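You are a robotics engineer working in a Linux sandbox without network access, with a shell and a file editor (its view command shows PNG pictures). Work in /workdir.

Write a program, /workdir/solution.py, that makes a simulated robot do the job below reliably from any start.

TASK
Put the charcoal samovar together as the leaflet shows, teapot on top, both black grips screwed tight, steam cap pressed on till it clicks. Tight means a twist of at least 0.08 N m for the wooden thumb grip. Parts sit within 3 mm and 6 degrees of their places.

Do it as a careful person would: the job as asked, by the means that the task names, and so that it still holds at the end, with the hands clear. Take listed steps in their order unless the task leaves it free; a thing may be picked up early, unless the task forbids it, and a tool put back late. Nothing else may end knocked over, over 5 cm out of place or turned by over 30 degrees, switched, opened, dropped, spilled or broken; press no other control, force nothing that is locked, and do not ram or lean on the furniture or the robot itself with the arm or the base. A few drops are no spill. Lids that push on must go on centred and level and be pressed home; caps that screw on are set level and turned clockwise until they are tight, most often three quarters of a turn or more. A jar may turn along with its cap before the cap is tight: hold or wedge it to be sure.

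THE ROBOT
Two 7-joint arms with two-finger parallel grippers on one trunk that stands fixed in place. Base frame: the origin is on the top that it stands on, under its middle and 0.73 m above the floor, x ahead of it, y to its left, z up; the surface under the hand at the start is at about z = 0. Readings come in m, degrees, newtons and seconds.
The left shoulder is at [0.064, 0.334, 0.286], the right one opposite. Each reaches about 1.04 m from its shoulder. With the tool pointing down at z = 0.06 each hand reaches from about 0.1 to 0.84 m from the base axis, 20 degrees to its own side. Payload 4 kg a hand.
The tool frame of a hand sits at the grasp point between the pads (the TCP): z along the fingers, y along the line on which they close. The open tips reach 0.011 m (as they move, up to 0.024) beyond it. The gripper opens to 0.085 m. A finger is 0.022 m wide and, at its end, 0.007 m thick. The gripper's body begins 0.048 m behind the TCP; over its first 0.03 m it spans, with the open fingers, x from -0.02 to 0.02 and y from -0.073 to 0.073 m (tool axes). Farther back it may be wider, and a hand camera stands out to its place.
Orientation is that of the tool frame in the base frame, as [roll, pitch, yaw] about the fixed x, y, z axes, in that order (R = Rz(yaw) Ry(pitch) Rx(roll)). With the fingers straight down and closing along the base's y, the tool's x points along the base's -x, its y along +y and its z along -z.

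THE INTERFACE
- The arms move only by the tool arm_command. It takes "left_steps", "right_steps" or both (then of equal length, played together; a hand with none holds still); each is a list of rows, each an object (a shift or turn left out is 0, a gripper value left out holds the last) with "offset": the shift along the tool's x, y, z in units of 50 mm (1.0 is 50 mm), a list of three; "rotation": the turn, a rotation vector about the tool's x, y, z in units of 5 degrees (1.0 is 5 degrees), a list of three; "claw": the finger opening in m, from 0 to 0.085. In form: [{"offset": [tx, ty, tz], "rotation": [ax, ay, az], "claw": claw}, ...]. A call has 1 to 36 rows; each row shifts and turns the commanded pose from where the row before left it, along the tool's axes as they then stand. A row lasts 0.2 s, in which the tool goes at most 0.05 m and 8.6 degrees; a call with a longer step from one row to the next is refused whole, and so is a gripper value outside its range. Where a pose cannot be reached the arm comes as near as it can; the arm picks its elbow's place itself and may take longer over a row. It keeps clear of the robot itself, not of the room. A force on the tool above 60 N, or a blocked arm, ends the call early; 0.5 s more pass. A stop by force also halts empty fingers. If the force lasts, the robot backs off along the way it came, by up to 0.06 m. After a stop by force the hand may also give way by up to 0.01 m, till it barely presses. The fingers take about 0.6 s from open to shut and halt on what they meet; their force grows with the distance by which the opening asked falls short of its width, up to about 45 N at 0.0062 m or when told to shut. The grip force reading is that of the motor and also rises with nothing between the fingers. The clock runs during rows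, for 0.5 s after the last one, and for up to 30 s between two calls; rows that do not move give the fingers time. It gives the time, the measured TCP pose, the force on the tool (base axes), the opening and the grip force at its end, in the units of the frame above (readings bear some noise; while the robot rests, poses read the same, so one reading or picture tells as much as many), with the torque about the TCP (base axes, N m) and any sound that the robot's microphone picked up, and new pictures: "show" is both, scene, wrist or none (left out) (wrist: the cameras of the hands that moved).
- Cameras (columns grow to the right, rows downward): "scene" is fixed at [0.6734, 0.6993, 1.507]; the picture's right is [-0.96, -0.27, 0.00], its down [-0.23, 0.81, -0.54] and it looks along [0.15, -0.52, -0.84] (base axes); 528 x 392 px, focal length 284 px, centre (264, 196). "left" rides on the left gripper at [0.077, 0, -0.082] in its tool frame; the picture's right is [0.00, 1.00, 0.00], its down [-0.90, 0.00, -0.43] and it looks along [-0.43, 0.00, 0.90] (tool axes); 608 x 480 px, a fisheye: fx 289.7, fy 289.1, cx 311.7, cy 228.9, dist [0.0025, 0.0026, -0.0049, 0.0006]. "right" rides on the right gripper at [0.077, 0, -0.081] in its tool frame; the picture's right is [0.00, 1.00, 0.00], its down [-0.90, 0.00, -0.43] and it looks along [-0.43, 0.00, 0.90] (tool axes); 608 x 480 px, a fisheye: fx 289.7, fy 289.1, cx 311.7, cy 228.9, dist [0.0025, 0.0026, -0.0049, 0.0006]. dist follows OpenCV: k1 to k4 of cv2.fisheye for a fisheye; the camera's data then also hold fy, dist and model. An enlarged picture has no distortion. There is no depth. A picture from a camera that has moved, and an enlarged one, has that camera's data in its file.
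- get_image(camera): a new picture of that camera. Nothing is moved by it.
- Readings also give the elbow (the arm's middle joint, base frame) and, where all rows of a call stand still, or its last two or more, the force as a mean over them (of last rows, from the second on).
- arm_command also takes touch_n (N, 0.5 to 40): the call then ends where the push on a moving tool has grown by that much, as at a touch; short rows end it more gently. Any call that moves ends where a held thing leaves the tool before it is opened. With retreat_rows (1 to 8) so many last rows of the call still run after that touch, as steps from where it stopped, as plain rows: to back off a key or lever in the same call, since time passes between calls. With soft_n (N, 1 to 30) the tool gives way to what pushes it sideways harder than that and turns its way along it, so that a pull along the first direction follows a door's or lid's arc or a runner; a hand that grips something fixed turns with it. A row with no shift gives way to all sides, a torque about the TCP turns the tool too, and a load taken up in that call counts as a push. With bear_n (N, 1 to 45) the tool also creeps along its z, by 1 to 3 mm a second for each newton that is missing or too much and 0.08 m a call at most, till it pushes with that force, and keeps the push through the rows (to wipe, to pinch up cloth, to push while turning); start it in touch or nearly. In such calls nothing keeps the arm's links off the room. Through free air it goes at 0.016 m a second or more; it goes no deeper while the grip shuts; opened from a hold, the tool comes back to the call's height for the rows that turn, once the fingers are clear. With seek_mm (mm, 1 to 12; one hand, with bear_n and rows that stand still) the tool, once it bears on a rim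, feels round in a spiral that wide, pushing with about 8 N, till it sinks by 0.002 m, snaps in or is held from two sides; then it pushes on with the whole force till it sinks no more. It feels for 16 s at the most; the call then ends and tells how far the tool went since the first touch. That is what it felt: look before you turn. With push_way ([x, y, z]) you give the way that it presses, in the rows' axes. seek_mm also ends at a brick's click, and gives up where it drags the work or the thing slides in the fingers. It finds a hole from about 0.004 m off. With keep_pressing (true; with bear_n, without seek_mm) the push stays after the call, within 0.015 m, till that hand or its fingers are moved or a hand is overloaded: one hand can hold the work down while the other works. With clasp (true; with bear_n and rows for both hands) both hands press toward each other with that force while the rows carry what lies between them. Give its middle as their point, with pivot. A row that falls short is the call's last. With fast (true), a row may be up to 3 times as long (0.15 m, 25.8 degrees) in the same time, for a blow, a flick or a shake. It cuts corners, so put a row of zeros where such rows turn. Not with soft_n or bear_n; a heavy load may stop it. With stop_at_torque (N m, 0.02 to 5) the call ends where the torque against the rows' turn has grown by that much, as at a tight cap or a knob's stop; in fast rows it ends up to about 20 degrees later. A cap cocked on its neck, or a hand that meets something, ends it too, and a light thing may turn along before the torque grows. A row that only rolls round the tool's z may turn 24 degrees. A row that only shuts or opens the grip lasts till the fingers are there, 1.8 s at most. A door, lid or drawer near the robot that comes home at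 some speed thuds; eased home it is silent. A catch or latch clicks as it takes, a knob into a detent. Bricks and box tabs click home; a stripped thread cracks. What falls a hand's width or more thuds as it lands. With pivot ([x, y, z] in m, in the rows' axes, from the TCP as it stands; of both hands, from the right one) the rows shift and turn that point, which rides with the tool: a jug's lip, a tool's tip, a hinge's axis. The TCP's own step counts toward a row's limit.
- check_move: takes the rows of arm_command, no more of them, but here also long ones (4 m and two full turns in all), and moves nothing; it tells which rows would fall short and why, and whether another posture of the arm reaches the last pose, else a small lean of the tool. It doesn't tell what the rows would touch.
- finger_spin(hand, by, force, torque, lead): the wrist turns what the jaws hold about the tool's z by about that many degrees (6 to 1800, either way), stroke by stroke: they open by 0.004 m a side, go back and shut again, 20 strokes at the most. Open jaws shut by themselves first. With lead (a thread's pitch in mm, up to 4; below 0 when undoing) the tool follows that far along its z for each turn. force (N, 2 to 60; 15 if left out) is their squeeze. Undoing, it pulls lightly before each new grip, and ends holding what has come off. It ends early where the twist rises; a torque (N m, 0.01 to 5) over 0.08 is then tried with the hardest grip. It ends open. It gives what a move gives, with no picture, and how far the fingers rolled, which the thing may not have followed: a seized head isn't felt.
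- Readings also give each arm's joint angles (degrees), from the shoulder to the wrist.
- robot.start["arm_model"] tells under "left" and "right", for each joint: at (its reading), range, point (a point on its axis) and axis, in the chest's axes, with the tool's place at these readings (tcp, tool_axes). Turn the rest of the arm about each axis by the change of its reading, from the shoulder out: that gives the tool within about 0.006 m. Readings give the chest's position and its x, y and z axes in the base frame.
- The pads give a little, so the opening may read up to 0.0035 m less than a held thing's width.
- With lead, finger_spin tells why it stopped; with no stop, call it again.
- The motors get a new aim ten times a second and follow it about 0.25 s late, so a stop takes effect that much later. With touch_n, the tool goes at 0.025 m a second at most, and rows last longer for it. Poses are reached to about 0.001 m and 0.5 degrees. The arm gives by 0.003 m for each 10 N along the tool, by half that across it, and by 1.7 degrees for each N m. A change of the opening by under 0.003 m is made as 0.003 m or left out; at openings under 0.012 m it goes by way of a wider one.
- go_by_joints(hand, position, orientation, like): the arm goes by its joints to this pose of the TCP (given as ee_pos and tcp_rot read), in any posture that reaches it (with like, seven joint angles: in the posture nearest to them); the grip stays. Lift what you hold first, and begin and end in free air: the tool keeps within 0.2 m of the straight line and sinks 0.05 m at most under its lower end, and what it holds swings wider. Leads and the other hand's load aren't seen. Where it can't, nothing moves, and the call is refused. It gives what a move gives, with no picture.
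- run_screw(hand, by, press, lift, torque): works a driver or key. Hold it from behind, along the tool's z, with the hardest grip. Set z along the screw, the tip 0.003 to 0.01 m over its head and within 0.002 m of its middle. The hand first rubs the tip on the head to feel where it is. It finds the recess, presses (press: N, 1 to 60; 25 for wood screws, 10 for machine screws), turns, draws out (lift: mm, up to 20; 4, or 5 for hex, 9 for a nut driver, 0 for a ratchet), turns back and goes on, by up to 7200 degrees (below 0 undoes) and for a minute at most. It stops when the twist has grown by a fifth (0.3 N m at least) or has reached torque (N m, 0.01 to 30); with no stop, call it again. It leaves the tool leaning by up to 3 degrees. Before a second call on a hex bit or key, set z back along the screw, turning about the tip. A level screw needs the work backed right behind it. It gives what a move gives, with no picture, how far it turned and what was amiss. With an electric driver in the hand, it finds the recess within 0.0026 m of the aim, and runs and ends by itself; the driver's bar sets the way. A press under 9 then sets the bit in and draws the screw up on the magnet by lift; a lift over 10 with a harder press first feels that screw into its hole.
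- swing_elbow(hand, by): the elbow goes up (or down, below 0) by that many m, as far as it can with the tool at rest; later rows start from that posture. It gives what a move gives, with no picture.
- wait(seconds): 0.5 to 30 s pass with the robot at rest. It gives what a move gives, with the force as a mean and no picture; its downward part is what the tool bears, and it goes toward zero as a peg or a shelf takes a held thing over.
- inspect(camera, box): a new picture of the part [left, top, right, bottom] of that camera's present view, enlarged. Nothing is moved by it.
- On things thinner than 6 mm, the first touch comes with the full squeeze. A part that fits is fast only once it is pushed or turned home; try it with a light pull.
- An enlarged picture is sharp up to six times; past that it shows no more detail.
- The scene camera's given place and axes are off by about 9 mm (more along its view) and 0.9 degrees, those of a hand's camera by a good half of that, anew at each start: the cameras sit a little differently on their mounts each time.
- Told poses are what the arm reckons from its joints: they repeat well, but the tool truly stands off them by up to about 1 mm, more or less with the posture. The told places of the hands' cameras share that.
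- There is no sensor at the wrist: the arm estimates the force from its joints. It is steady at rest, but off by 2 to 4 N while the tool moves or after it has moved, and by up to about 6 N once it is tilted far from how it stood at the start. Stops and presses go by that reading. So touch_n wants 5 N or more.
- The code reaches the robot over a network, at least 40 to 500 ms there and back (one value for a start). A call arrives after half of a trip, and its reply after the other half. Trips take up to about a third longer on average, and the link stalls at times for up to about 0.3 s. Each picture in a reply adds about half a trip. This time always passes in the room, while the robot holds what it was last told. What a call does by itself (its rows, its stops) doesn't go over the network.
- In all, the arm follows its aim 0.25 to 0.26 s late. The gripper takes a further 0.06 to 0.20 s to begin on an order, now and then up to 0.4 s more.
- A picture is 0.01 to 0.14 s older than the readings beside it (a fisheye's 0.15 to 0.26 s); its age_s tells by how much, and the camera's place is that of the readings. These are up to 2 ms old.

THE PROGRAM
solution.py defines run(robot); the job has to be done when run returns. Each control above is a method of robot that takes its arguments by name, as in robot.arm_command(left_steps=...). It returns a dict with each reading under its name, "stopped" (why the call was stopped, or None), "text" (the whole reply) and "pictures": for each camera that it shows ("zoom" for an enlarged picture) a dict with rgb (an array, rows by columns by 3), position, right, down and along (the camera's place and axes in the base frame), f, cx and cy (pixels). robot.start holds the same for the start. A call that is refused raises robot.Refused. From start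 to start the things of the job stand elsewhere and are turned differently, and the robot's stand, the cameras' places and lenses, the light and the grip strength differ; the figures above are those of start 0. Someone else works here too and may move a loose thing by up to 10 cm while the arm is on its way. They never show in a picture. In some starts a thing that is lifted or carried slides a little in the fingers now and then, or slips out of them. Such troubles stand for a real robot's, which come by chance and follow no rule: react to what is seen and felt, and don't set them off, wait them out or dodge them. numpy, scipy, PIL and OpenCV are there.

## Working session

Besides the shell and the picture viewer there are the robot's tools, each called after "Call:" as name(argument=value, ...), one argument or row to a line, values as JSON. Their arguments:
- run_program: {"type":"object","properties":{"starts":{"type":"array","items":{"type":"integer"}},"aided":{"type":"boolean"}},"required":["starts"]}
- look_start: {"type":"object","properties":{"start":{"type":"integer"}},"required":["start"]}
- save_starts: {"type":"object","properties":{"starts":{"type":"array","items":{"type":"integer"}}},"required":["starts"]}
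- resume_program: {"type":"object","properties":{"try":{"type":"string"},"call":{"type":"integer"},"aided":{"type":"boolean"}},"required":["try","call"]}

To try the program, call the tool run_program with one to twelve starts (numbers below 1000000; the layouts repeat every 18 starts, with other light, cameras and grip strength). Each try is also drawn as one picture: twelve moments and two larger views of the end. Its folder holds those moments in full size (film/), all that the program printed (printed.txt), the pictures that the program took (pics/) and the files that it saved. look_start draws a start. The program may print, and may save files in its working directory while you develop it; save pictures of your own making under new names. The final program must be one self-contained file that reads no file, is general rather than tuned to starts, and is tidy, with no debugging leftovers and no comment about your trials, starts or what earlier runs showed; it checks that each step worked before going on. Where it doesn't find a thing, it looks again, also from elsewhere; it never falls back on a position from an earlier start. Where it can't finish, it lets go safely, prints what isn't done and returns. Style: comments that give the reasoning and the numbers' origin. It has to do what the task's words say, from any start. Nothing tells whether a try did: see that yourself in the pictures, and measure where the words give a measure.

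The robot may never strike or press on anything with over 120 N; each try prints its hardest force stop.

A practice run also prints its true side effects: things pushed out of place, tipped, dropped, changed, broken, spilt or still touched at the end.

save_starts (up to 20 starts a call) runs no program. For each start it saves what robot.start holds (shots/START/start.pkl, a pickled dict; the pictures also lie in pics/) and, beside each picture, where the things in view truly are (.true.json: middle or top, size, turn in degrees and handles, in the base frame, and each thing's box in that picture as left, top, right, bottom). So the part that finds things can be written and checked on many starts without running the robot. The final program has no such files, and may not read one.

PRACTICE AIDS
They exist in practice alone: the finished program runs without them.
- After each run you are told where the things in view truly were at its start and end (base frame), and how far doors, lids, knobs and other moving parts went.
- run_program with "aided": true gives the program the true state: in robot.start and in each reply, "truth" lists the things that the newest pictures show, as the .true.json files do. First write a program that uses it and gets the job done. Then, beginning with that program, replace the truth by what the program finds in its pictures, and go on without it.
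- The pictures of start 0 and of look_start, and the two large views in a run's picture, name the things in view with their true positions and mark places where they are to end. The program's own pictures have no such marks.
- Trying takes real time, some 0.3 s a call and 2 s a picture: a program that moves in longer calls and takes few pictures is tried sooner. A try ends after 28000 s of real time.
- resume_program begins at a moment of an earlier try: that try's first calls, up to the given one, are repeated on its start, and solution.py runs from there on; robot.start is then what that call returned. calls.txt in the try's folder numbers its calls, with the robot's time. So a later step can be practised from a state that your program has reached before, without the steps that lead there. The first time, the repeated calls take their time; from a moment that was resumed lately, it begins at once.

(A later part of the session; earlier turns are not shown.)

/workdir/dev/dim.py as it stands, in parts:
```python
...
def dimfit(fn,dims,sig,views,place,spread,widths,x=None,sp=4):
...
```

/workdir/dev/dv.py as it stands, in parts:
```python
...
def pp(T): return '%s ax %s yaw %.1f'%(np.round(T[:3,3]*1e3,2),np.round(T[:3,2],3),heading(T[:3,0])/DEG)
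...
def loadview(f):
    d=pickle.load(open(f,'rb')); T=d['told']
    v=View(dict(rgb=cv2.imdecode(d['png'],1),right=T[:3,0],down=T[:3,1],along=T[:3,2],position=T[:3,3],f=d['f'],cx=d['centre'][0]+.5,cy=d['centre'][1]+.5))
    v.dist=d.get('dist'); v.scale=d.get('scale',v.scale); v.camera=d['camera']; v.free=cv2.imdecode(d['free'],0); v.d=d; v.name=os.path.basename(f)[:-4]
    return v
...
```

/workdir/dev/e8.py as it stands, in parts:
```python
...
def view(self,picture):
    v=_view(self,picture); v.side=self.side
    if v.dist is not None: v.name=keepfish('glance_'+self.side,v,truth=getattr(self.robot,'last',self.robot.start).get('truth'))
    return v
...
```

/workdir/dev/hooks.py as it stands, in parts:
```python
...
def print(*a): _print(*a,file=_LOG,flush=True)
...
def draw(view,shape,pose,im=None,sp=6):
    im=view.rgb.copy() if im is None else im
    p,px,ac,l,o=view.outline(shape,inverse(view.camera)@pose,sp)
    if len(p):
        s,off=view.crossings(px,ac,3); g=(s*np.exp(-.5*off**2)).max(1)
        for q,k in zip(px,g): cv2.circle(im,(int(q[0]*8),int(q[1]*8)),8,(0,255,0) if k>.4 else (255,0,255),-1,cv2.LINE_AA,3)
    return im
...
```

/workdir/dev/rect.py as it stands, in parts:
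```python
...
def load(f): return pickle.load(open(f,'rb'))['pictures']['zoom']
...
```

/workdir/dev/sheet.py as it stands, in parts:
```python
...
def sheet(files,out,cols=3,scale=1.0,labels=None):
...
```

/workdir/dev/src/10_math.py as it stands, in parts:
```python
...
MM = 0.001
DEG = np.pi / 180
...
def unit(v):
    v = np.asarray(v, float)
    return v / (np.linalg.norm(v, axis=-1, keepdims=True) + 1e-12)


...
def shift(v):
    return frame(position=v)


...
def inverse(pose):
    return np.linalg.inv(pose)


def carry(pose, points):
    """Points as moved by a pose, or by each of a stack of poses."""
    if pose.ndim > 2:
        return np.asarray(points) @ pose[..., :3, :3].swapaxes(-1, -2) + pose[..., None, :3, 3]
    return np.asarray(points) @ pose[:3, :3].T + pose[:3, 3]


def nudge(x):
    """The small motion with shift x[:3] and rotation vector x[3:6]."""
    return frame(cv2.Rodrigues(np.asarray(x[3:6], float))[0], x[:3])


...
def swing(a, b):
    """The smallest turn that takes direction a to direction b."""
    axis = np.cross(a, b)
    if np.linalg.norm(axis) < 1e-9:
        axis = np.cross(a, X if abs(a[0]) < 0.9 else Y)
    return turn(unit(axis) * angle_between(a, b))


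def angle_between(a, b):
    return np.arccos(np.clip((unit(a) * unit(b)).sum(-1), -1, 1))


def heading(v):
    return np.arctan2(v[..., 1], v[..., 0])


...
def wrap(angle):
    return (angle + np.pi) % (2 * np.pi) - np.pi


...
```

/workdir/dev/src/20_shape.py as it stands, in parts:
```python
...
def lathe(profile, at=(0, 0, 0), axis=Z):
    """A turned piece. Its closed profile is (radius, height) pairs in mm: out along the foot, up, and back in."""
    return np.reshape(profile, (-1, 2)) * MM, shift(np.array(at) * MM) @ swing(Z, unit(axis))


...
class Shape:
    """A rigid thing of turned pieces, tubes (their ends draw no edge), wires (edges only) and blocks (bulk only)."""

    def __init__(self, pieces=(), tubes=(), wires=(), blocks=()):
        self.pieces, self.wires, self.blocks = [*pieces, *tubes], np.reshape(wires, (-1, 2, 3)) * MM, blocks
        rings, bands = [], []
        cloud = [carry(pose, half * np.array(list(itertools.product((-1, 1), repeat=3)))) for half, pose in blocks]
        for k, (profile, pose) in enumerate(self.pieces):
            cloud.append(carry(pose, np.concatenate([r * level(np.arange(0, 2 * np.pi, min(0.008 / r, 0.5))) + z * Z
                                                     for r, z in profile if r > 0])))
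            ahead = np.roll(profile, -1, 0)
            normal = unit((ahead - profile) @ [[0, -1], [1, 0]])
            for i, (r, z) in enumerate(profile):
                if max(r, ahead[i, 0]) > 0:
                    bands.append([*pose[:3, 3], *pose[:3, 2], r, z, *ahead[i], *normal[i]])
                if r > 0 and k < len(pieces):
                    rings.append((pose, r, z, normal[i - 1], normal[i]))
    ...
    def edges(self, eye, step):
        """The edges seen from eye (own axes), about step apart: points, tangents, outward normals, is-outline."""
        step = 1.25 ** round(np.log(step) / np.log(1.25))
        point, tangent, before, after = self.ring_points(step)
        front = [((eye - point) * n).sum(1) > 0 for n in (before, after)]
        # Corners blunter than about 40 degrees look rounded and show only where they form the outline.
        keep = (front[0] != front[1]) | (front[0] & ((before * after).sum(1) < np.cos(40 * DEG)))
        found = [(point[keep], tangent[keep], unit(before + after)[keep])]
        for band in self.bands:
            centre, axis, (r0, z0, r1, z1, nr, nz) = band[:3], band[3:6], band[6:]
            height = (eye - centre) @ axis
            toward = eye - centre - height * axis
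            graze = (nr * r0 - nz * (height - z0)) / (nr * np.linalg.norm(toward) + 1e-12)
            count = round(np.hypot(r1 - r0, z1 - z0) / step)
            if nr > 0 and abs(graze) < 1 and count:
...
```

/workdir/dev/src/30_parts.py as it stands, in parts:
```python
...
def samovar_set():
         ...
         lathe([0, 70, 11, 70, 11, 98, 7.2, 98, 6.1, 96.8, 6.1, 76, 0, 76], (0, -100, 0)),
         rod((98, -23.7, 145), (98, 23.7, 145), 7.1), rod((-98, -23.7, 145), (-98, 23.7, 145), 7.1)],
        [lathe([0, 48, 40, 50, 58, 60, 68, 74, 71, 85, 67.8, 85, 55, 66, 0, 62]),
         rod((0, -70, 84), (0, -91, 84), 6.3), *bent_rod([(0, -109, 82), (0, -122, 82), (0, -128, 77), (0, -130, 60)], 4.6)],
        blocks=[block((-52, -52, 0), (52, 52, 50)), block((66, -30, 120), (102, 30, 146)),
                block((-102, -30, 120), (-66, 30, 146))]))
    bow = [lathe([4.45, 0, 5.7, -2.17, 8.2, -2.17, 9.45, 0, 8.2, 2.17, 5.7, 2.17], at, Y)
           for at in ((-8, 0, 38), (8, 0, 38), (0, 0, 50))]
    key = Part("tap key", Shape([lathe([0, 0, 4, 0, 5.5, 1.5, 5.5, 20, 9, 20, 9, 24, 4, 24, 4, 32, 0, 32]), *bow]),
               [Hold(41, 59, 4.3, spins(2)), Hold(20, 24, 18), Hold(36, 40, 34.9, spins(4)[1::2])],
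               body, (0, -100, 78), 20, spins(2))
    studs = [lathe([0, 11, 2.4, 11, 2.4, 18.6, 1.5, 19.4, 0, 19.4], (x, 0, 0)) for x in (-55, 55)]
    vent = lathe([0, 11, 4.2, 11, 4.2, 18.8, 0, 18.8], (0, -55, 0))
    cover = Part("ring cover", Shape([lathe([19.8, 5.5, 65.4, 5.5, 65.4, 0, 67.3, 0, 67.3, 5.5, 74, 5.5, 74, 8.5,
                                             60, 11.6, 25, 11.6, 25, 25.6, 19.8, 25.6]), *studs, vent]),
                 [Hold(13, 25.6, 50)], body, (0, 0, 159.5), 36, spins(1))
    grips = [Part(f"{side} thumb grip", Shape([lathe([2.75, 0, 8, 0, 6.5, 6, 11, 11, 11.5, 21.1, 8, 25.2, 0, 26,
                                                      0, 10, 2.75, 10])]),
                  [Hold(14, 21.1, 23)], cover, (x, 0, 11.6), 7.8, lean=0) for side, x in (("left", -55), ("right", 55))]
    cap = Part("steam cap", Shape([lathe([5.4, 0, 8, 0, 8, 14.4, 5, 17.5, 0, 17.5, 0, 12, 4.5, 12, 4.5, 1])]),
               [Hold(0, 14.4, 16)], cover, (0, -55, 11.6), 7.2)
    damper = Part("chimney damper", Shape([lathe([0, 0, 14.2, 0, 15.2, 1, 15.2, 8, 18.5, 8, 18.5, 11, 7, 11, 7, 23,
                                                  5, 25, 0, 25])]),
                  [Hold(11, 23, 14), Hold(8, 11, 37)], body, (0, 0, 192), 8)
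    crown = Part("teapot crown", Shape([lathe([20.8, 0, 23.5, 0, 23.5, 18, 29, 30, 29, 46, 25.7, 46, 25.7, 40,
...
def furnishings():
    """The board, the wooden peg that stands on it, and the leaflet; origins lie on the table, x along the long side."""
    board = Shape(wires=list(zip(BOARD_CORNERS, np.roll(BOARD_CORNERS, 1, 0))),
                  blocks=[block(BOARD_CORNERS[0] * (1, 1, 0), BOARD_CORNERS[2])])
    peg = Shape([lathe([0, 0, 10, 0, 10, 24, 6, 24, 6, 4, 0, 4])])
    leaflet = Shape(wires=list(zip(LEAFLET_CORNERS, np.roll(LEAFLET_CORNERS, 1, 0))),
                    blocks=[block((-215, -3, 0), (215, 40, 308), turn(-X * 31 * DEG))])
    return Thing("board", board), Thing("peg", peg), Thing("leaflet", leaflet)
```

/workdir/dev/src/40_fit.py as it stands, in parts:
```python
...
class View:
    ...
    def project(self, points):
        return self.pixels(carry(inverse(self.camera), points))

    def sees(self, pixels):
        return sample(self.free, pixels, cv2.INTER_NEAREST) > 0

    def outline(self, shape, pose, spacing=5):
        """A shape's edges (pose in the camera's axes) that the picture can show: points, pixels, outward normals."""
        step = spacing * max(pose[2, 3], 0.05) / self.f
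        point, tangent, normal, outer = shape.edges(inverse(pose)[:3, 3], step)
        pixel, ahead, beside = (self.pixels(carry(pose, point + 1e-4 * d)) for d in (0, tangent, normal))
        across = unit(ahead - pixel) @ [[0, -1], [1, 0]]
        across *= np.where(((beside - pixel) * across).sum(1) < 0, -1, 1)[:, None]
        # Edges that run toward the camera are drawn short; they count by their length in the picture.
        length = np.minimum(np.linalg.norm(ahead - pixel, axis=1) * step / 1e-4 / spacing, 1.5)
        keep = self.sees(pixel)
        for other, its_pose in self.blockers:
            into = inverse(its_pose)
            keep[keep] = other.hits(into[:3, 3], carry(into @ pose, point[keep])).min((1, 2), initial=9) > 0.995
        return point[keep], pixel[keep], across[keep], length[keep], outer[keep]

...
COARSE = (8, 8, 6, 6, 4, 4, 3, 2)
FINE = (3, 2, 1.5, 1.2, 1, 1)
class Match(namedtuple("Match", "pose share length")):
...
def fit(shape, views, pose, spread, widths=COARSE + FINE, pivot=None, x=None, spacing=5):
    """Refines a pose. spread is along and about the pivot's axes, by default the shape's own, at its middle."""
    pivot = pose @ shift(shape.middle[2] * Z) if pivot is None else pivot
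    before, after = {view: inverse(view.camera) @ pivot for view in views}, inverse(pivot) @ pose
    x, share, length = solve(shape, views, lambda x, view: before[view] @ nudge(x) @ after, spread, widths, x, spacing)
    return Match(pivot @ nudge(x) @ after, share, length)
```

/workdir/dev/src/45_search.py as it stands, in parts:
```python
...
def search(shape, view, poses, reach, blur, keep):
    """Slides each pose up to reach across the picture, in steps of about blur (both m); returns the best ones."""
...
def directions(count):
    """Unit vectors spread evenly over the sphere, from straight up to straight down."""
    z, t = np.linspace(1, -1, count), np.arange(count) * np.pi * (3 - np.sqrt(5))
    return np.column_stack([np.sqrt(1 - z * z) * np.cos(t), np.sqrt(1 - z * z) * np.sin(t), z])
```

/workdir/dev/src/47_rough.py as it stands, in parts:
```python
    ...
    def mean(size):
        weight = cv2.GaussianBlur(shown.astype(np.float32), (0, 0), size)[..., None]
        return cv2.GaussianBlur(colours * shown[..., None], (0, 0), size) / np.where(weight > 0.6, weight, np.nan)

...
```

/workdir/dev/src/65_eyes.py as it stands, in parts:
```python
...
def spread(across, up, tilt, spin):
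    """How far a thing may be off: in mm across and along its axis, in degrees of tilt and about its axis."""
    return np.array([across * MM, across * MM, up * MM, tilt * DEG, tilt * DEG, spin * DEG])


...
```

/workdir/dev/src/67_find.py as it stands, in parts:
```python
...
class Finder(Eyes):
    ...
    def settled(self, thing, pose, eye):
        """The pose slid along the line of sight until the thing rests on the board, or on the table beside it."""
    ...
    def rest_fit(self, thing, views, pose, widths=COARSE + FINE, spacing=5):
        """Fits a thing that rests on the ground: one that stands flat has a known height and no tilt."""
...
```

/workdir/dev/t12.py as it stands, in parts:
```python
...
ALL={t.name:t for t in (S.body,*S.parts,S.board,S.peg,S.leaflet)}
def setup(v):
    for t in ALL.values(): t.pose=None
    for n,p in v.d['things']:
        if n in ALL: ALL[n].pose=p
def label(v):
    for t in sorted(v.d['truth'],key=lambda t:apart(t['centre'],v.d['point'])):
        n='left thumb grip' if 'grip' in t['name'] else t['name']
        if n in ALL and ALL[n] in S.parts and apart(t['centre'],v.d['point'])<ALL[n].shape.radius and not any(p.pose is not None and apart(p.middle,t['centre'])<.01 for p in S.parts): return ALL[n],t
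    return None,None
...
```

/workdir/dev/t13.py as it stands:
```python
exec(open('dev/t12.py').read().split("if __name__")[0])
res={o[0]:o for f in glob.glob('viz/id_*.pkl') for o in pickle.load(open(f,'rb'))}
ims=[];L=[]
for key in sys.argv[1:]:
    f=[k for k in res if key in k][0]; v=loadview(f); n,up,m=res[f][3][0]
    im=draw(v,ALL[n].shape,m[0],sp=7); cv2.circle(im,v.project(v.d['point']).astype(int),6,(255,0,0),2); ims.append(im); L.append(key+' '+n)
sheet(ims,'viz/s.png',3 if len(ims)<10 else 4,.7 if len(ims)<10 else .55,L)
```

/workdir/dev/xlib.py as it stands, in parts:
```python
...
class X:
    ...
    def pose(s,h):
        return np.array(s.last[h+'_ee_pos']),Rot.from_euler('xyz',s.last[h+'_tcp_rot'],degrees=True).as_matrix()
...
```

View /workdir/viz/s.png

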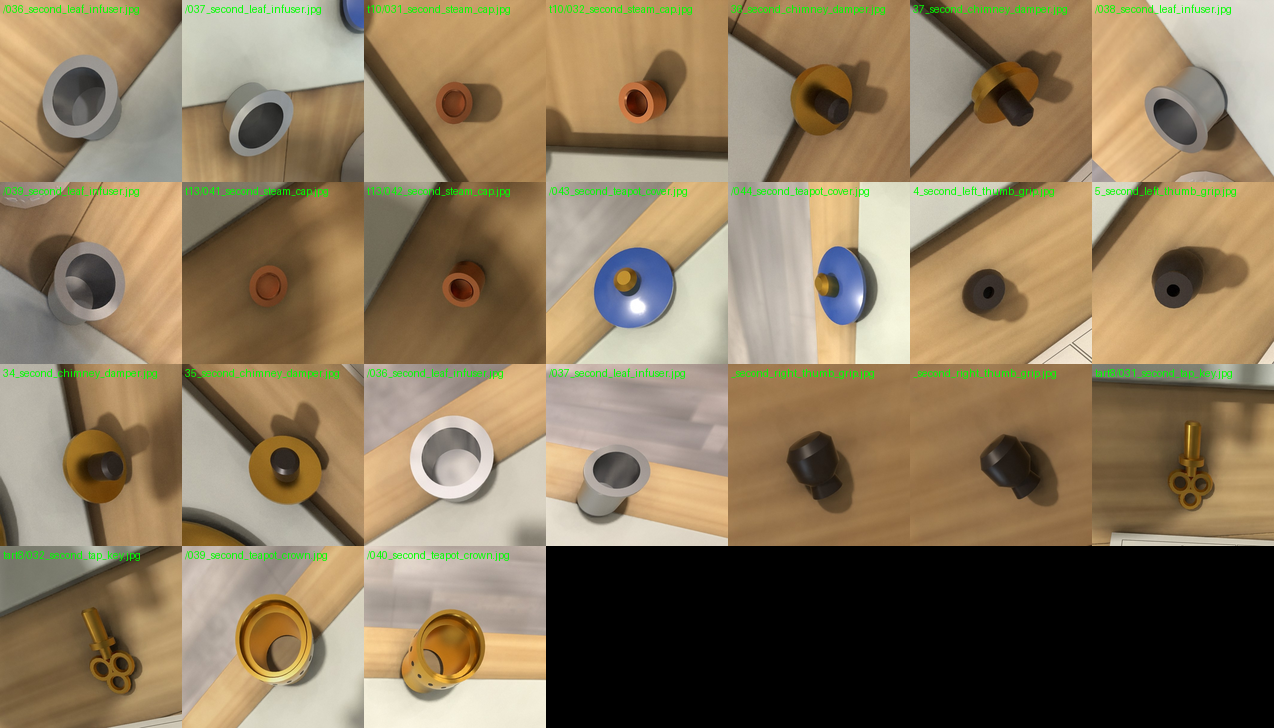

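```bash
cd /workdir && export OMP_NUM_THREADS=1 && cat > dev/t14.py <<'E'
exec(open('dev/t12.py').read().split("if __name__")[0]); exec(open('dev/dim.py').read().split('\n',1)[1])
vs=[loadview(f) for f in sorted(glob.glob('runs/017_start5/*second*.pkl'))]+[loadview('runs/017_start5/030_spot.pkl')]
g=ALL['left thumb grip']; setup(vs[2]); t=label(vs[2])[1]; print(t)
c=np.array(t['centre'])
ms=[fit(g.shape,vs,shift(c)@swing(Z,a)@shift(-g.shape.middle),spread(3,3,10,0),(12,8)+COARSE+FINE) for a in directions(40)]
m=max(ms,key=lambda m:m.merit); print(m.share,pp(m.pose))
def fn(r0=8,r1=6.5,z1=6,r2=11,z2=11,r3=11.5,z3=21.1,r4=8,z4=25.2): return Shape([lathe([2.75,0,r0,0,r1,z1,r2,z2,r3,z3,r4,z4,0,26,0,10,2.75,10])])
x,d=dimfit(fn,dict(r0=8,r1=6.5,z1=6,r2=11,z2=11,r3=11.5,z3=21.1,r4=8,z4=25.2),{},vs,lambda x,v:inverse(v.camera)@m.pose@nudge(x),spread(1,1,3,0),(4,4,3,3,2,2,1.5,1.5,1.2))
ims=[]
for v in vs[:2]:
    v2=v.rgb; v.rgb=np.clip(v.rgb*2.2,0,255).astype(np.uint8); ims+=[v.rgb[130:480,130:480],draw(v,fn(**d),m.pose@nudge(x),sp=8)[130:480,130:480]]
# peg
def pf(R=11,H=30,r=6): return Shape([lathe([0,0,R,0,R,H,r,H,r,4,0,4])])
vs=[loadview(f) for f in ('runs/016_start2/030_spot.pkl','runs/016_start2/034_spot.pkl','runs/016_start2/029_spot.pkl')]
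best=None
for H in (26,30,34):
  for R in(10,11,12):
    sh=pf(R,H); P=search(sh,vs[1],[shift(np.r_[vs[1].d['point'][:2],.012])],.02,.001,1)[0]; P=shift(np.r_[P[:2,3],.012]); mm=fit(sh,vs,P,spread(5,.1,.1,0),(12,12)+COARSE+FINE)
    if best is None or mm.merit>best[0].merit: best=mm,R,H
mm,R,H=best; x,d=dimfit(pf,dict(R=R,H=H,r=6),dict(H=3),vs,lambda x,v:inverse(v.camera)@mm.pose@nudge(x),spread(2,.1,0,0),(4,4,3,3,2,2,1.5,1.5,1.2))
ims+=[draw(v,pf(**d),mm.pose@nudge(x),sp=8)[130:480,130:480] for v in vs[:2]]
sheet(ims,'viz/s.png',3,1.1)
E
python dev/t14.py
```

```text
{'name': 'wooden thumb grip', 'centre': [0.433, -0.332, 0.011], 'size': [0.023, 0.023, 0.026], 'yaw': 93.0, 'tilt': 72, 'foot_top_z': [-0.006, 0.028]}
0.5297196426955235 [ 427.57 -342.64    6.98] ax [0.476 0.824 0.308] yaw -22.9
0.68/0.55 0.65/0.66 0.45/1.43
r0=7.83(0.04), r1=6.16(0.05), z1=5.96(0.05), r2=10.54(0.04), z2=10.78(0.09), r3=11.35(0.03), z3=20.99(0.04), r4=7.90(0.04), z4=25.05(0.03)
0.72/0.52 0.65/1.10 0.73/0.47
R=11.99(0.02), H=24.53(0.10), r=6.38(0.03)
```

View /workdir/viz/s.png

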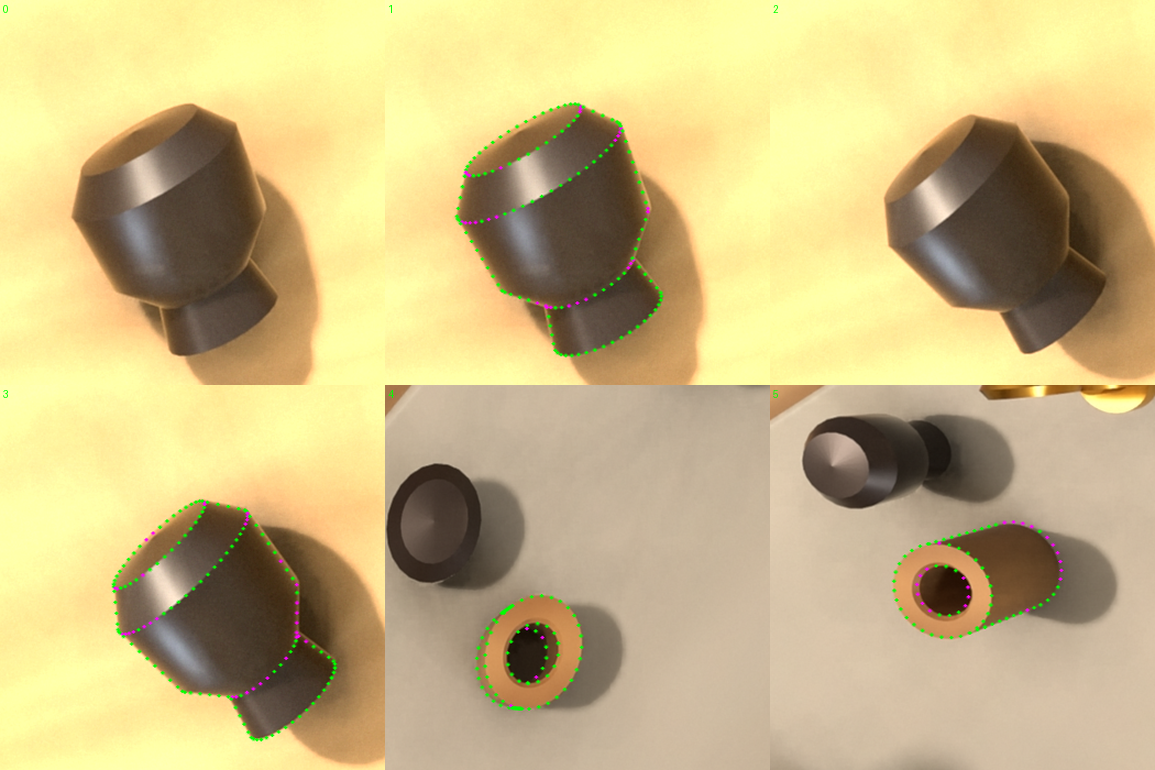

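```bash
cd /workdir && export OMP_NUM_THREADS=1 && python - <<'E'
def sub(f,a,b):
    s=open(f).read(); assert s.count(a)==1,(f,a,s.count(a)); open(f,'w').write(s.replace(a,b))
f='dev/src/30_parts.py'
sub(f,'[2.75, 0, 8, 0, 6.5, 6, 11, 11, 11.5, 21.1, 8, 25.2, 0, 26,','[2.75, 0, 8, 0, 6.3, 6, 10.7, 11, 11.5, 21, 8, 25.1, 0, 26,')
sub(f,'[0, 0, 10, 0, 10, 24, 6, 24, 6, 4, 0, 4]','[0, 0, 12, 0, 12, 24, 7.1, 24, 6.1, 23, 6.1, 4, 0, 4]')
sub(f,'''4, 32, 0, 32]), *bow]),''','''4, 32, 0, 32]), *bow],
                                blunt=65),''')
f='dev/src/20_shape.py'
sub(f,'''    """A rigid thing of turned pieces, tubes (their ends draw no edge), wires (edges only) and blocks (bulk only)."""

    def __init__(self, pieces=(), tubes=(), wires=(), blocks=()):
''','''    """A rigid thing of turned pieces, tubes (their ends draw no edge), wires (edges only) and blocks (bulk only).

    Corners of a profile that turn by less than blunt degrees look rounded, and show only where they form the outline.
    """

    def __init__(self, pieces=(), tubes=(), wires=(), blocks=(), blunt=40):
        self.blunt = blunt * DEG
''')
sub(f,'''        # Corners blunter than about 40 degrees look rounded and show only where they form the outline.
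''','')
sub(f,'np.cos(40 * DEG)','np.cos(self.blunt)')
f='dev/src/40_fit.py'
sub(f,'''        keep = self.sees(pixel)
''','''        # Edges that fall on top of each other count once.
        cells = np.unique((pixel / spacing).round() @ [1, 4096], return_inverse=True)[1]
        length *= np.minimum(1.6 / np.bincount(cells, length + 1e-9), 1)[cells]
        keep = self.sees(pixel)
''')
s=open('dev/t12.py').read()
s=s.replace("""            if g:
""","""            g=[m for m in g if S.covers(c,v,m.pose,v.d['point'])]
            if g:
""")
open('dev/t12.py','w').write(s)
open('dev/src/67_find.py','a').write('''
    def covers(self, thing, view, pose, point):
        """Whether most of the thing would be in the picture, and in front of point or near it."""
        pixels = view.project(carry(pose, thing.shape.cloud))
        beside = -cv2.pointPolygonTest(cv2.convexHull(pixels.astype(np.float32)), view.project(point), True)
        return view.sees(pixels).mean() > 0.6 and beside < 8 * MM * view.f / np.linalg.norm(point - view.camera[:3, 3])
''')
E
F=(runs/01[67]*/*spot.pkl); (python dev/t12.py viz/id_a.pkl ${F[@]:0:94} > viz/id_a.txt &  python dev/t12.py viz/id_b.pkl ${F[@]:94} > viz/id_b.txt; wait)
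cat > dev/t15.py <<'E'
exec(open('dev/t12.py').read().split("if __name__")[0])
R=[o for f in ('viz/id_a.pkl','viz/id_b.pkl') for o in pickle.load(open(f,'rb'))]
from collections import defaultdict
good=defaultdict(list)
for f,name,t,res,sc in R:
    n,up,m=res[0] if res else (None,0,(np.eye(4),0,0))
    line=f[9:-9]+' %s: '%(name and (name[-7:],t['tilt']),)+' | '.join('%s%s %.2f %.0f'%(n[-7:],'' if up else '~%.0f'%(np.arccos(m[0][2,2])/DEG),m[1],Match(*m).merit) for n,up,m in res[:3])
    if name:
        ok=n==name and abs(np.arccos(m[0][2,2])/DEG-t['tilt'])<9 and np.linalg.norm(carry(m[0],ALL[n].shape.middle)-t['centre'])<.008
        if ok: good[name].append(m[1])
        else: print('BAD ',line)
    elif n=='peg': good['peg'].append(m[1])
    elif m[1]>.42: print('NONE',line)
for k,v in good.items(): print(k,np.round(sorted(v),2))
E
python dev/t15.py
```

```text
BAD  start2/025 ('t cover', 32): t cover~57 0.30 -44 | eam cap~62 0.23 -64 | mb grip~136 0.21 -78
NONE start2/039 None: t crown~99 0.47 83 | infuser~82 0.38 43 | tap key~122 0.27 -39
NONE start2/040 None: mb grip~68 0.96 49 | infuser~45 0.48 49 | tap key 0.00 -0
NONE start3/028 None: tap key~100 0.72 754 | eam cap~162 0.72 259 | eam cap 0.40 34
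BAD  start1/027 ('infuser', 26): t cover~91 0.36 58 | eam cap~62 0.22 -65 | mb grip~120 0.24 -90
NONE start10/026 None: infuser 0.43 345 | t crown~7 0.34 9 | t cover~49 0.31 -51
BAD  start12/020 (' teapot', 0): eam cap~33 0.26 -43 | eam cap 0.16 -108 | mb grip~8 0.21 -119
NONE start13/021 None: eam cap~179 0.70 297 | eam cap 0.65 209 | mb grip~47 0.22 -93
NONE start13/037 None: infuser 0.84 1369 | infuser~0 0.84 1366 | eam cap~80 0.32 -7
NONE start13/038 None: t cover~29 0.86 799 |  damper~34 0.33 -3 | mb grip~30 0.27 -42
NONE start17/025 None: t crown 0.63 667 | t crown~0 0.62 637 | t cover 0.43 95
NONE start17/036 None: t crown~64 0.55 105 | eam cap~110 0.39 10 |  damper~74 0.33 -0
NONE start17/039 None: t crown~98 0.44 90 | infuser~89 0.24 -101 | t cover~71 0.16 -183
NONE start17/043 None:  damper 0.85 886 |  damper~1 0.85 874 | infuser~109 0.36 57
NONE start17/052 None: t crown~61 0.44 136 | eam cap~119 0.34 3 | mb grip~118 0.16 -114
NONE start17/055 None: mb grip~0 0.89 486 | mb grip 0.89 485 | eam cap~58 0.52 26
NONE start17/057 None:  damper 0.76 634 | t crown~56 0.46 255 | eam cap~108 0.35 11
NONE start17/058 None: infuser~107 0.51 80 | t crown~91 0.44 50 |  damper~108 0.44 39
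NONE start17/059 None: infuser~71 0.46 46 | eam cap~67 0.22 -12 | t crown~102 0.27 -19
NONE start17/061 None:  damper~0 0.78 774 |  damper 0.77 762 | eam cap~40 0.50 35
NONE start17/062 None:  damper~108 0.50 117 | infuser~107 0.37 37 | eam cap~107 0.40 18
NONE start17/063 None: eam cap~0 0.88 379 | eam cap 0.86 367 | mb grip~178 0.49 93
NONE start17/068 None: t crown~102 0.43 90 | eam cap~72 0.28 -19 | mb grip~104 0.25 -43
NONE start17/069 None: tap key 0.60 300 | eam cap 0.54 29 | eam cap~13 0.38 8
NONE start17/071 None: tap key 0.60 358 | eam cap~151 0.96 62 | eam cap 0.53 37
NONE start4/023 None:  damper~38 0.72 642 | t crown~49 0.32 -27 | eam cap~11 0.25 -56
NONE start4/029 None:  damper~38 0.72 626 | t crown~114 0.50 357 | eam cap~147 0.48 28
BAD  start5/019 (' teapot', 0): t cover~172 0.47 350 | infuser~14 0.43 248 | t crown~12 0.35 76
BAD  start5/030 ('mb grip', 72): t crown~62 0.47 192 | mb grip~27 0.40 51 | eam cap~55 0.29 -22
NONE start9/029 None: t crown~22 0.64 1271 | infuser~29 0.43 124 | t cover~64 0.39 89
NONE start9/035 None:  damper 0.83 828 |  damper~1 0.82 819 | eam cap~64 0.26 -31
ring cover [0.67 0.72 0.73 0.74 0.77 0.77 0.79 0.81 0.81 0.82 0.84]
chimney damper [0.65 0.72 0.73 0.75 0.75 0.78 0.79 0.84 0.84 0.85 0.9 ]
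peg [0.58 0.67 0.67 0.68 0.69 0.71 0.71 0.73 0.74 0.76 0.77 0.78 0.78 0.78 0.78 0.79 0.79 0.79 0.81 0.81 0.82 0.82 0.82 0.83 0.83 0.83 0.83 0.84 0.84 0.85]
left thumb grip [0.64 0.69 0.69 0.7  0.72 0.73 0.75 0.75 0.75 0.77 0.78 0.78 0.81 0.82 0.82 0.85 0.86 0.88 0.91 0.92 0.96]
brewing teapot [0.68 0.69 0.7  0.71 0.72 0.75 0.76 0.78 0.78]
teapot crown [0.61 0.63 0.63 0.63 0.64 0.65 0.66 0.66 0.66 0.68 0.7 ]
leaf infuser [0.75 0.76 0.78 0.78 0.78 0.79 0.82 0.84 0.84 0.85]
tap key [0.61 0.62 0.62 0.63 0.63 0.63 0.65 0.66 0.7  0.72 0.73]
steam cap [0.61 0.71 0.72 0.76 0.78 0.79 0.8  0.82 0.83 0.86 0.98]
teapot cover [0.32 0.82 0.82 0.83 0.84 0.86 0.86 0.87 0.89 0.9 ]
```

```bash
cd /workdir && export OMP_NUM_THREADS=1 && python dev/t13.py start1/027 start12/020 start17/069 && cat > dev/t16.py <<'E'
exec(open('dev/t12.py').read().split("if __name__")[0])
v=loadview('runs/017_start5/030_spot.pkl'); setup(v); g,t=label(v); print(v.grain, v.d['point'],t['centre'])
ax=unit([.476,.824,.308])
ways=np.array([swing(Z,a) for a in directions(110)[1:]]); poses=shift(v.d['point'])@ways@shift(-g.shape.middle)
F=search(g.shape,v,poses,.02,.001,200)
for k,P in enumerate(F):
    if k<6 or angle_between(P[:3,2],ax)<20*DEG: print(k,round(angle_between(P[:3,2],ax)/DEG),np.round(v.project(carry(P,g.shape.middle))-v.project(np.array(t['centre']))),[round(S.rest_fit(g,[v],Q,(8,6,4,3,2,1.5),9).share,2) for Q in S.settled(g,P,v.camera[:3,3])])
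E
python dev/t16.py
```

```text
0.35 [ 0.4318 -0.3253  0.022 ] [0.433, -0.332, 0.011]
0 98 [-1.  3.] [np.float64(0.41)]
1 55 [-4. -9.] [np.float64(0.41)]
2 61 [  2. -12.] [np.float64(0.35)]
3 36 [ 2. -6.] [np.float64(0.29)]
4 125 [-4. -6.] [np.float64(0.35)]
5 37 [-7. -0.] [np.float64(0.25)]
9 11 [ 5. -0.] [np.float64(0.73)]
12 16 [-1.  3.] [np.float64(0.22)]
13 12 [-4.  6.] [np.float64(0.7)]
21 20 [ 5. -0.] [np.float64(0.29)]
```

View /workdir/viz/s.png

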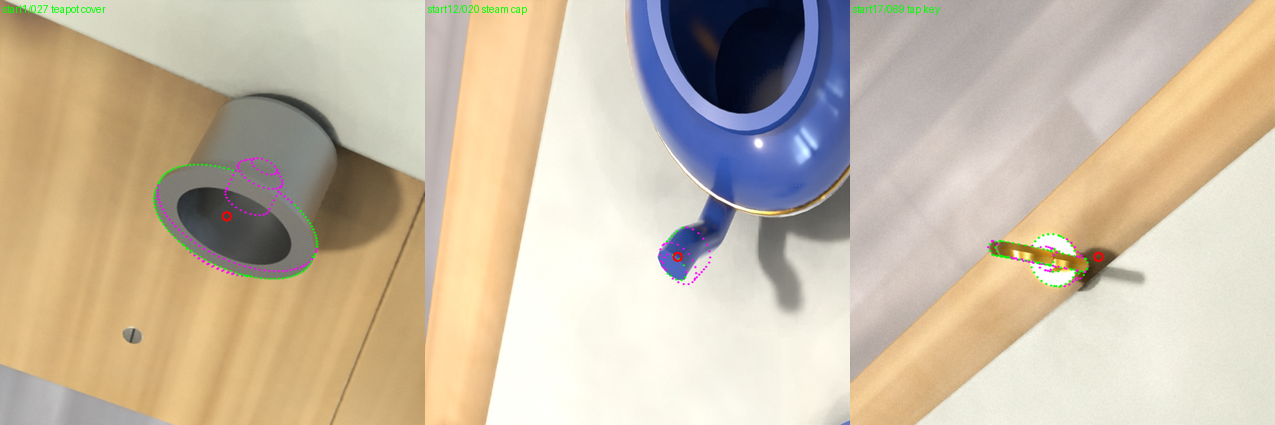

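```bash
cd /workdir && export OMP_NUM_THREADS=1 && cat > dev/t16.py <<'E'
exec(open('dev/t12.py').read().split("if __name__")[0])
v=loadview('runs/017_start1/027_spot.pkl'); setup(v); g,t=label(v); print(v.grain, v.d['point'],t['centre'])
ways=np.array([swing(Z,a) for a in directions(110)[1:]]); poses=shift(v.d['point'])@ways@shift(-g.shape.middle)
F=search(g.shape,v,poses,.03,.002,14)
for k,P in enumerate(F):
    print(k,np.round(P[:3,2],2),np.round(v.project(carry(P,g.shape.middle))-v.project(np.array(t['centre']))),[round(S.rest_fit(g,[v],Q,(8,6,4,3,2,1.5),9).share,2) for Q in S.settled(g,P,v.camera[:3,3])], round(S.rest_fit(g,[v],P).share,2))
E
python dev/t16.py
```

```text
0.35 [0.2173 0.4147 0.022 ] [0.226, 0.398, 0.025]
0 [-0.16  0.17  0.97] [ 3. -3.] [np.float64(0.19)] 0.31
1 [ 0.2  -0.22 -0.95] [-6.  7.] [np.float64(0.23)] 0.29
2 [-0.59  0.75 -0.31] [ 3. -3.] [np.float64(0.14), np.float64(0.2)] 0.26
3 [-0.51  0.86  0.08] [ 3. -3.] [np.float64(0.22)] 0.25
4 [-0.14  0.47  0.87] [-6. -3.] [np.float64(0.15)] 0.2
5 [ 0.01 -0.04 -1.  ] [3. 7.] [] 0.15
6 [-0.77  0.63 -0.07] [12. -2.] [] 0.19
7 [-0.52  0.24  0.82] [12. -2.] [np.float64(0.14)] 0.14
8 [ 0.66 -0.75  0.  ] [-51. 123.] [np.float64(0.19)] 0.24
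9 [-0.36  0.76 -0.54] [-6. -3.] [np.float64(0.14), np.float64(0.16)] 0.19
10 [ 0.01  0.16 -0.99] [-6.  7.] [np.float64(0.12)] 0.12
11 [ 0.49 -0.15 -0.86] [-6.  7.] [np.float64(0.12)] 0.16
12 [-0.4   0.58  0.71] [ 12. -12.] [np.float64(0.12), np.float64(0.18)] 0.22
13 [ 0.24 -0.56 -0.8 ] [-6.  7.] [np.float64(0.12)] 0.18
```

```bash
cd /workdir && grep -h "STOP" runs/*/printed.txt runs/*/log.txt | sed 's/.*STOP//; s/ F \[.*//; s/[0-9.]\+/N/g' | sort | uniq -c | sort -rn | cut -c1-260 | head -20; grep -h -A14 "PLAN steam" runs/013*/printed.txt | cut -c1-170 | tail -32; grep -h "share" runs/011*/printed.txt runs/014*/printed.txt | grep -v "samovar_body share 0.[78]" | awk '{print substr($1,5), $3}' | sort | awk '{a[$1]=a[$1]" "$2} END{for(k in a) print k,a[k]}'
```

```text
     10  stopped in row N (right hand): the force on the tool changed by as much as was asked; the []
      7  stopped in row N (right hand): the force on the tool changed by as much as was asked; the commanded pose now lies on the row's line, as far along as the tool got ["stopped in row N (right hand): the force on the tool changed by as much as was asked; t
      7   ['fingers rolled: N', 'strokes: N']
      4  the twist at the wrist rose to the torque asked for ['fingers rolled: N', 'strokes: N']
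      2  stopped in row N (right hand): the force on the tool changed by as much as was asked; the  []
      2  None ['fingers rolled: N', 'strokes: N']
      2   ['right hand out of reach, approached as far as the arm can: row N (row N: joint N, N at its end (N is at the shoulder); short by N m and N degrees)']
      2   ['N times; it has an f, cx and cy of its own: ']
      1  stopped in row N (right hand): the torque grew by the amount asked; the commanded pose is  []
      1  stopped in row N (right hand): the held thing left the tool; the commanded pose is now the measured one
      1  stopped in row N (left hand): the force on the tool changed by as much as was asked; the c []
      1   ['heard: snap']
t 412 cpu 22 PLAN steam cap right cost 1.94 w 16 lean 0 tip [0. 0. 3.] seat
  038_steam_cap share 0.81 len 942 d [ 0.   0.1 -0.4] [ 0.3 -0.4 -0. ]
  opening 16.0
  039_held_steam_cap share 0.75 len 781 d [0.2 0.2 0.5] [ 0.3 -0.2  0. ]
  040_ring_cover share 0.55 len 1191 d [ 0.3  0.2 -0.3] [-0.3 -0.4 -2.2]
    t 439.5 right STOP stopped in row 8 (right hand): the force on the tool changed by as much as was asked; the  [] F [0.4, 0.3, 1.2] op 0.016
  lowered: height 5.7 lateral [ 0.45 -0.99]
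  bear 10 [ 0.75 -0.29  0.08] ([-0.3, -1.1, 10.2], [-0.24, 0.15, 0.18])
  bear 15 [ 0.85 -0.69 -0.92] ([0.3, -1.7, 13.9], [-0.19, 0.17, 0.19])
  bear 20 [ 0.95 -0.39 -2.62] ([-2.5, -2.4, 20.7], [-0.37, 0.15, 0.23])
  bear 25 [ 1.25 -0.09 -2.62] ([-3.3, -2.9, 25.6], [-0.43, 0.25, 0.22])
  bear 35 [ 1.95  0.11 -2.82] ([-3.5, -2.8, 35.1], [-0.62, 0.51, 0.16])
  bear 45 [ 3.25  1.41 -2.92] ([-3.2, -4.0, 45.6], [-0.58, 0.85, 0.22])
  041_steam_cap share 0.85 len 1006 d [2.4 2.6 4.1] [ 0.5 -0.9 -0. ]
  SEATED [-0.2 -0.   1.1] [ 0.  -0.4  0.1]
brewing_teapot  0.67 0.68 0.71 0.71 0.72
teapot_cover  0.68 0.81 0.91 0.92
steam_cap  0.01 0.84
held_leaf_infuser  0.81 0.87
teapot_crown  0.58 0.58 0.65 0.71 0.73
held_tap_key  0.39
held_left_thumb_grip  0.61
samovar_body  0.61 0.63 0.69
held_teapot_crown  0.56 0.59
right_thumb_grip  0.13 0.58 0.59 0.82
tap_key  0.60 0.65
held_teapot_cover  0.81 0.82
held_chimney_damper  0.81 0.84
leaf_infuser  0.73 0.83 0.83 0.85 0.89 0.95
held_ring_cover  0.69
chimney_damper  0.04 0.64 0.77 0.87 0.88
left_thumb_grip  0.57 0.58 0.80 0.81 0.83
ring_cover  0.65 0.67 0.72 0.76 0.82
held_right_thumb_grip  0.64
held_brewing_teapot  0.66 0.69
```

```bash
cd /workdir && export OMP_NUM_THREADS=1 && cat > /tmp/a.py <<'E'
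exec(open('dev/t12.py').read().split("if __name__")[0])
R=[o for f in ('viz/id_a.pkl','viz/id_b.pkl') for o in pickle.load(open(f,'rb'))]
for want in ('ring cover','brewing teapot','tap key'):
    print(want,[round(wrap(heading(res[0][2][0][:3,0])-t['yaw']*DEG)/DEG) for f,name,t,res,sc in R if name==want and res[0][0]==want])
E
python /tmp/a.py
```

```text
ring cover [-1, 116, 76, -4, 0, -115, 0, 84, 0, 0, 0]
brewing teapot [0, 180, 0, 0, 173, 0, -1, 0, 179]
tap key [0, -180, 0, 0, -180, -180, 180, 180, 0, 0, -1]
```

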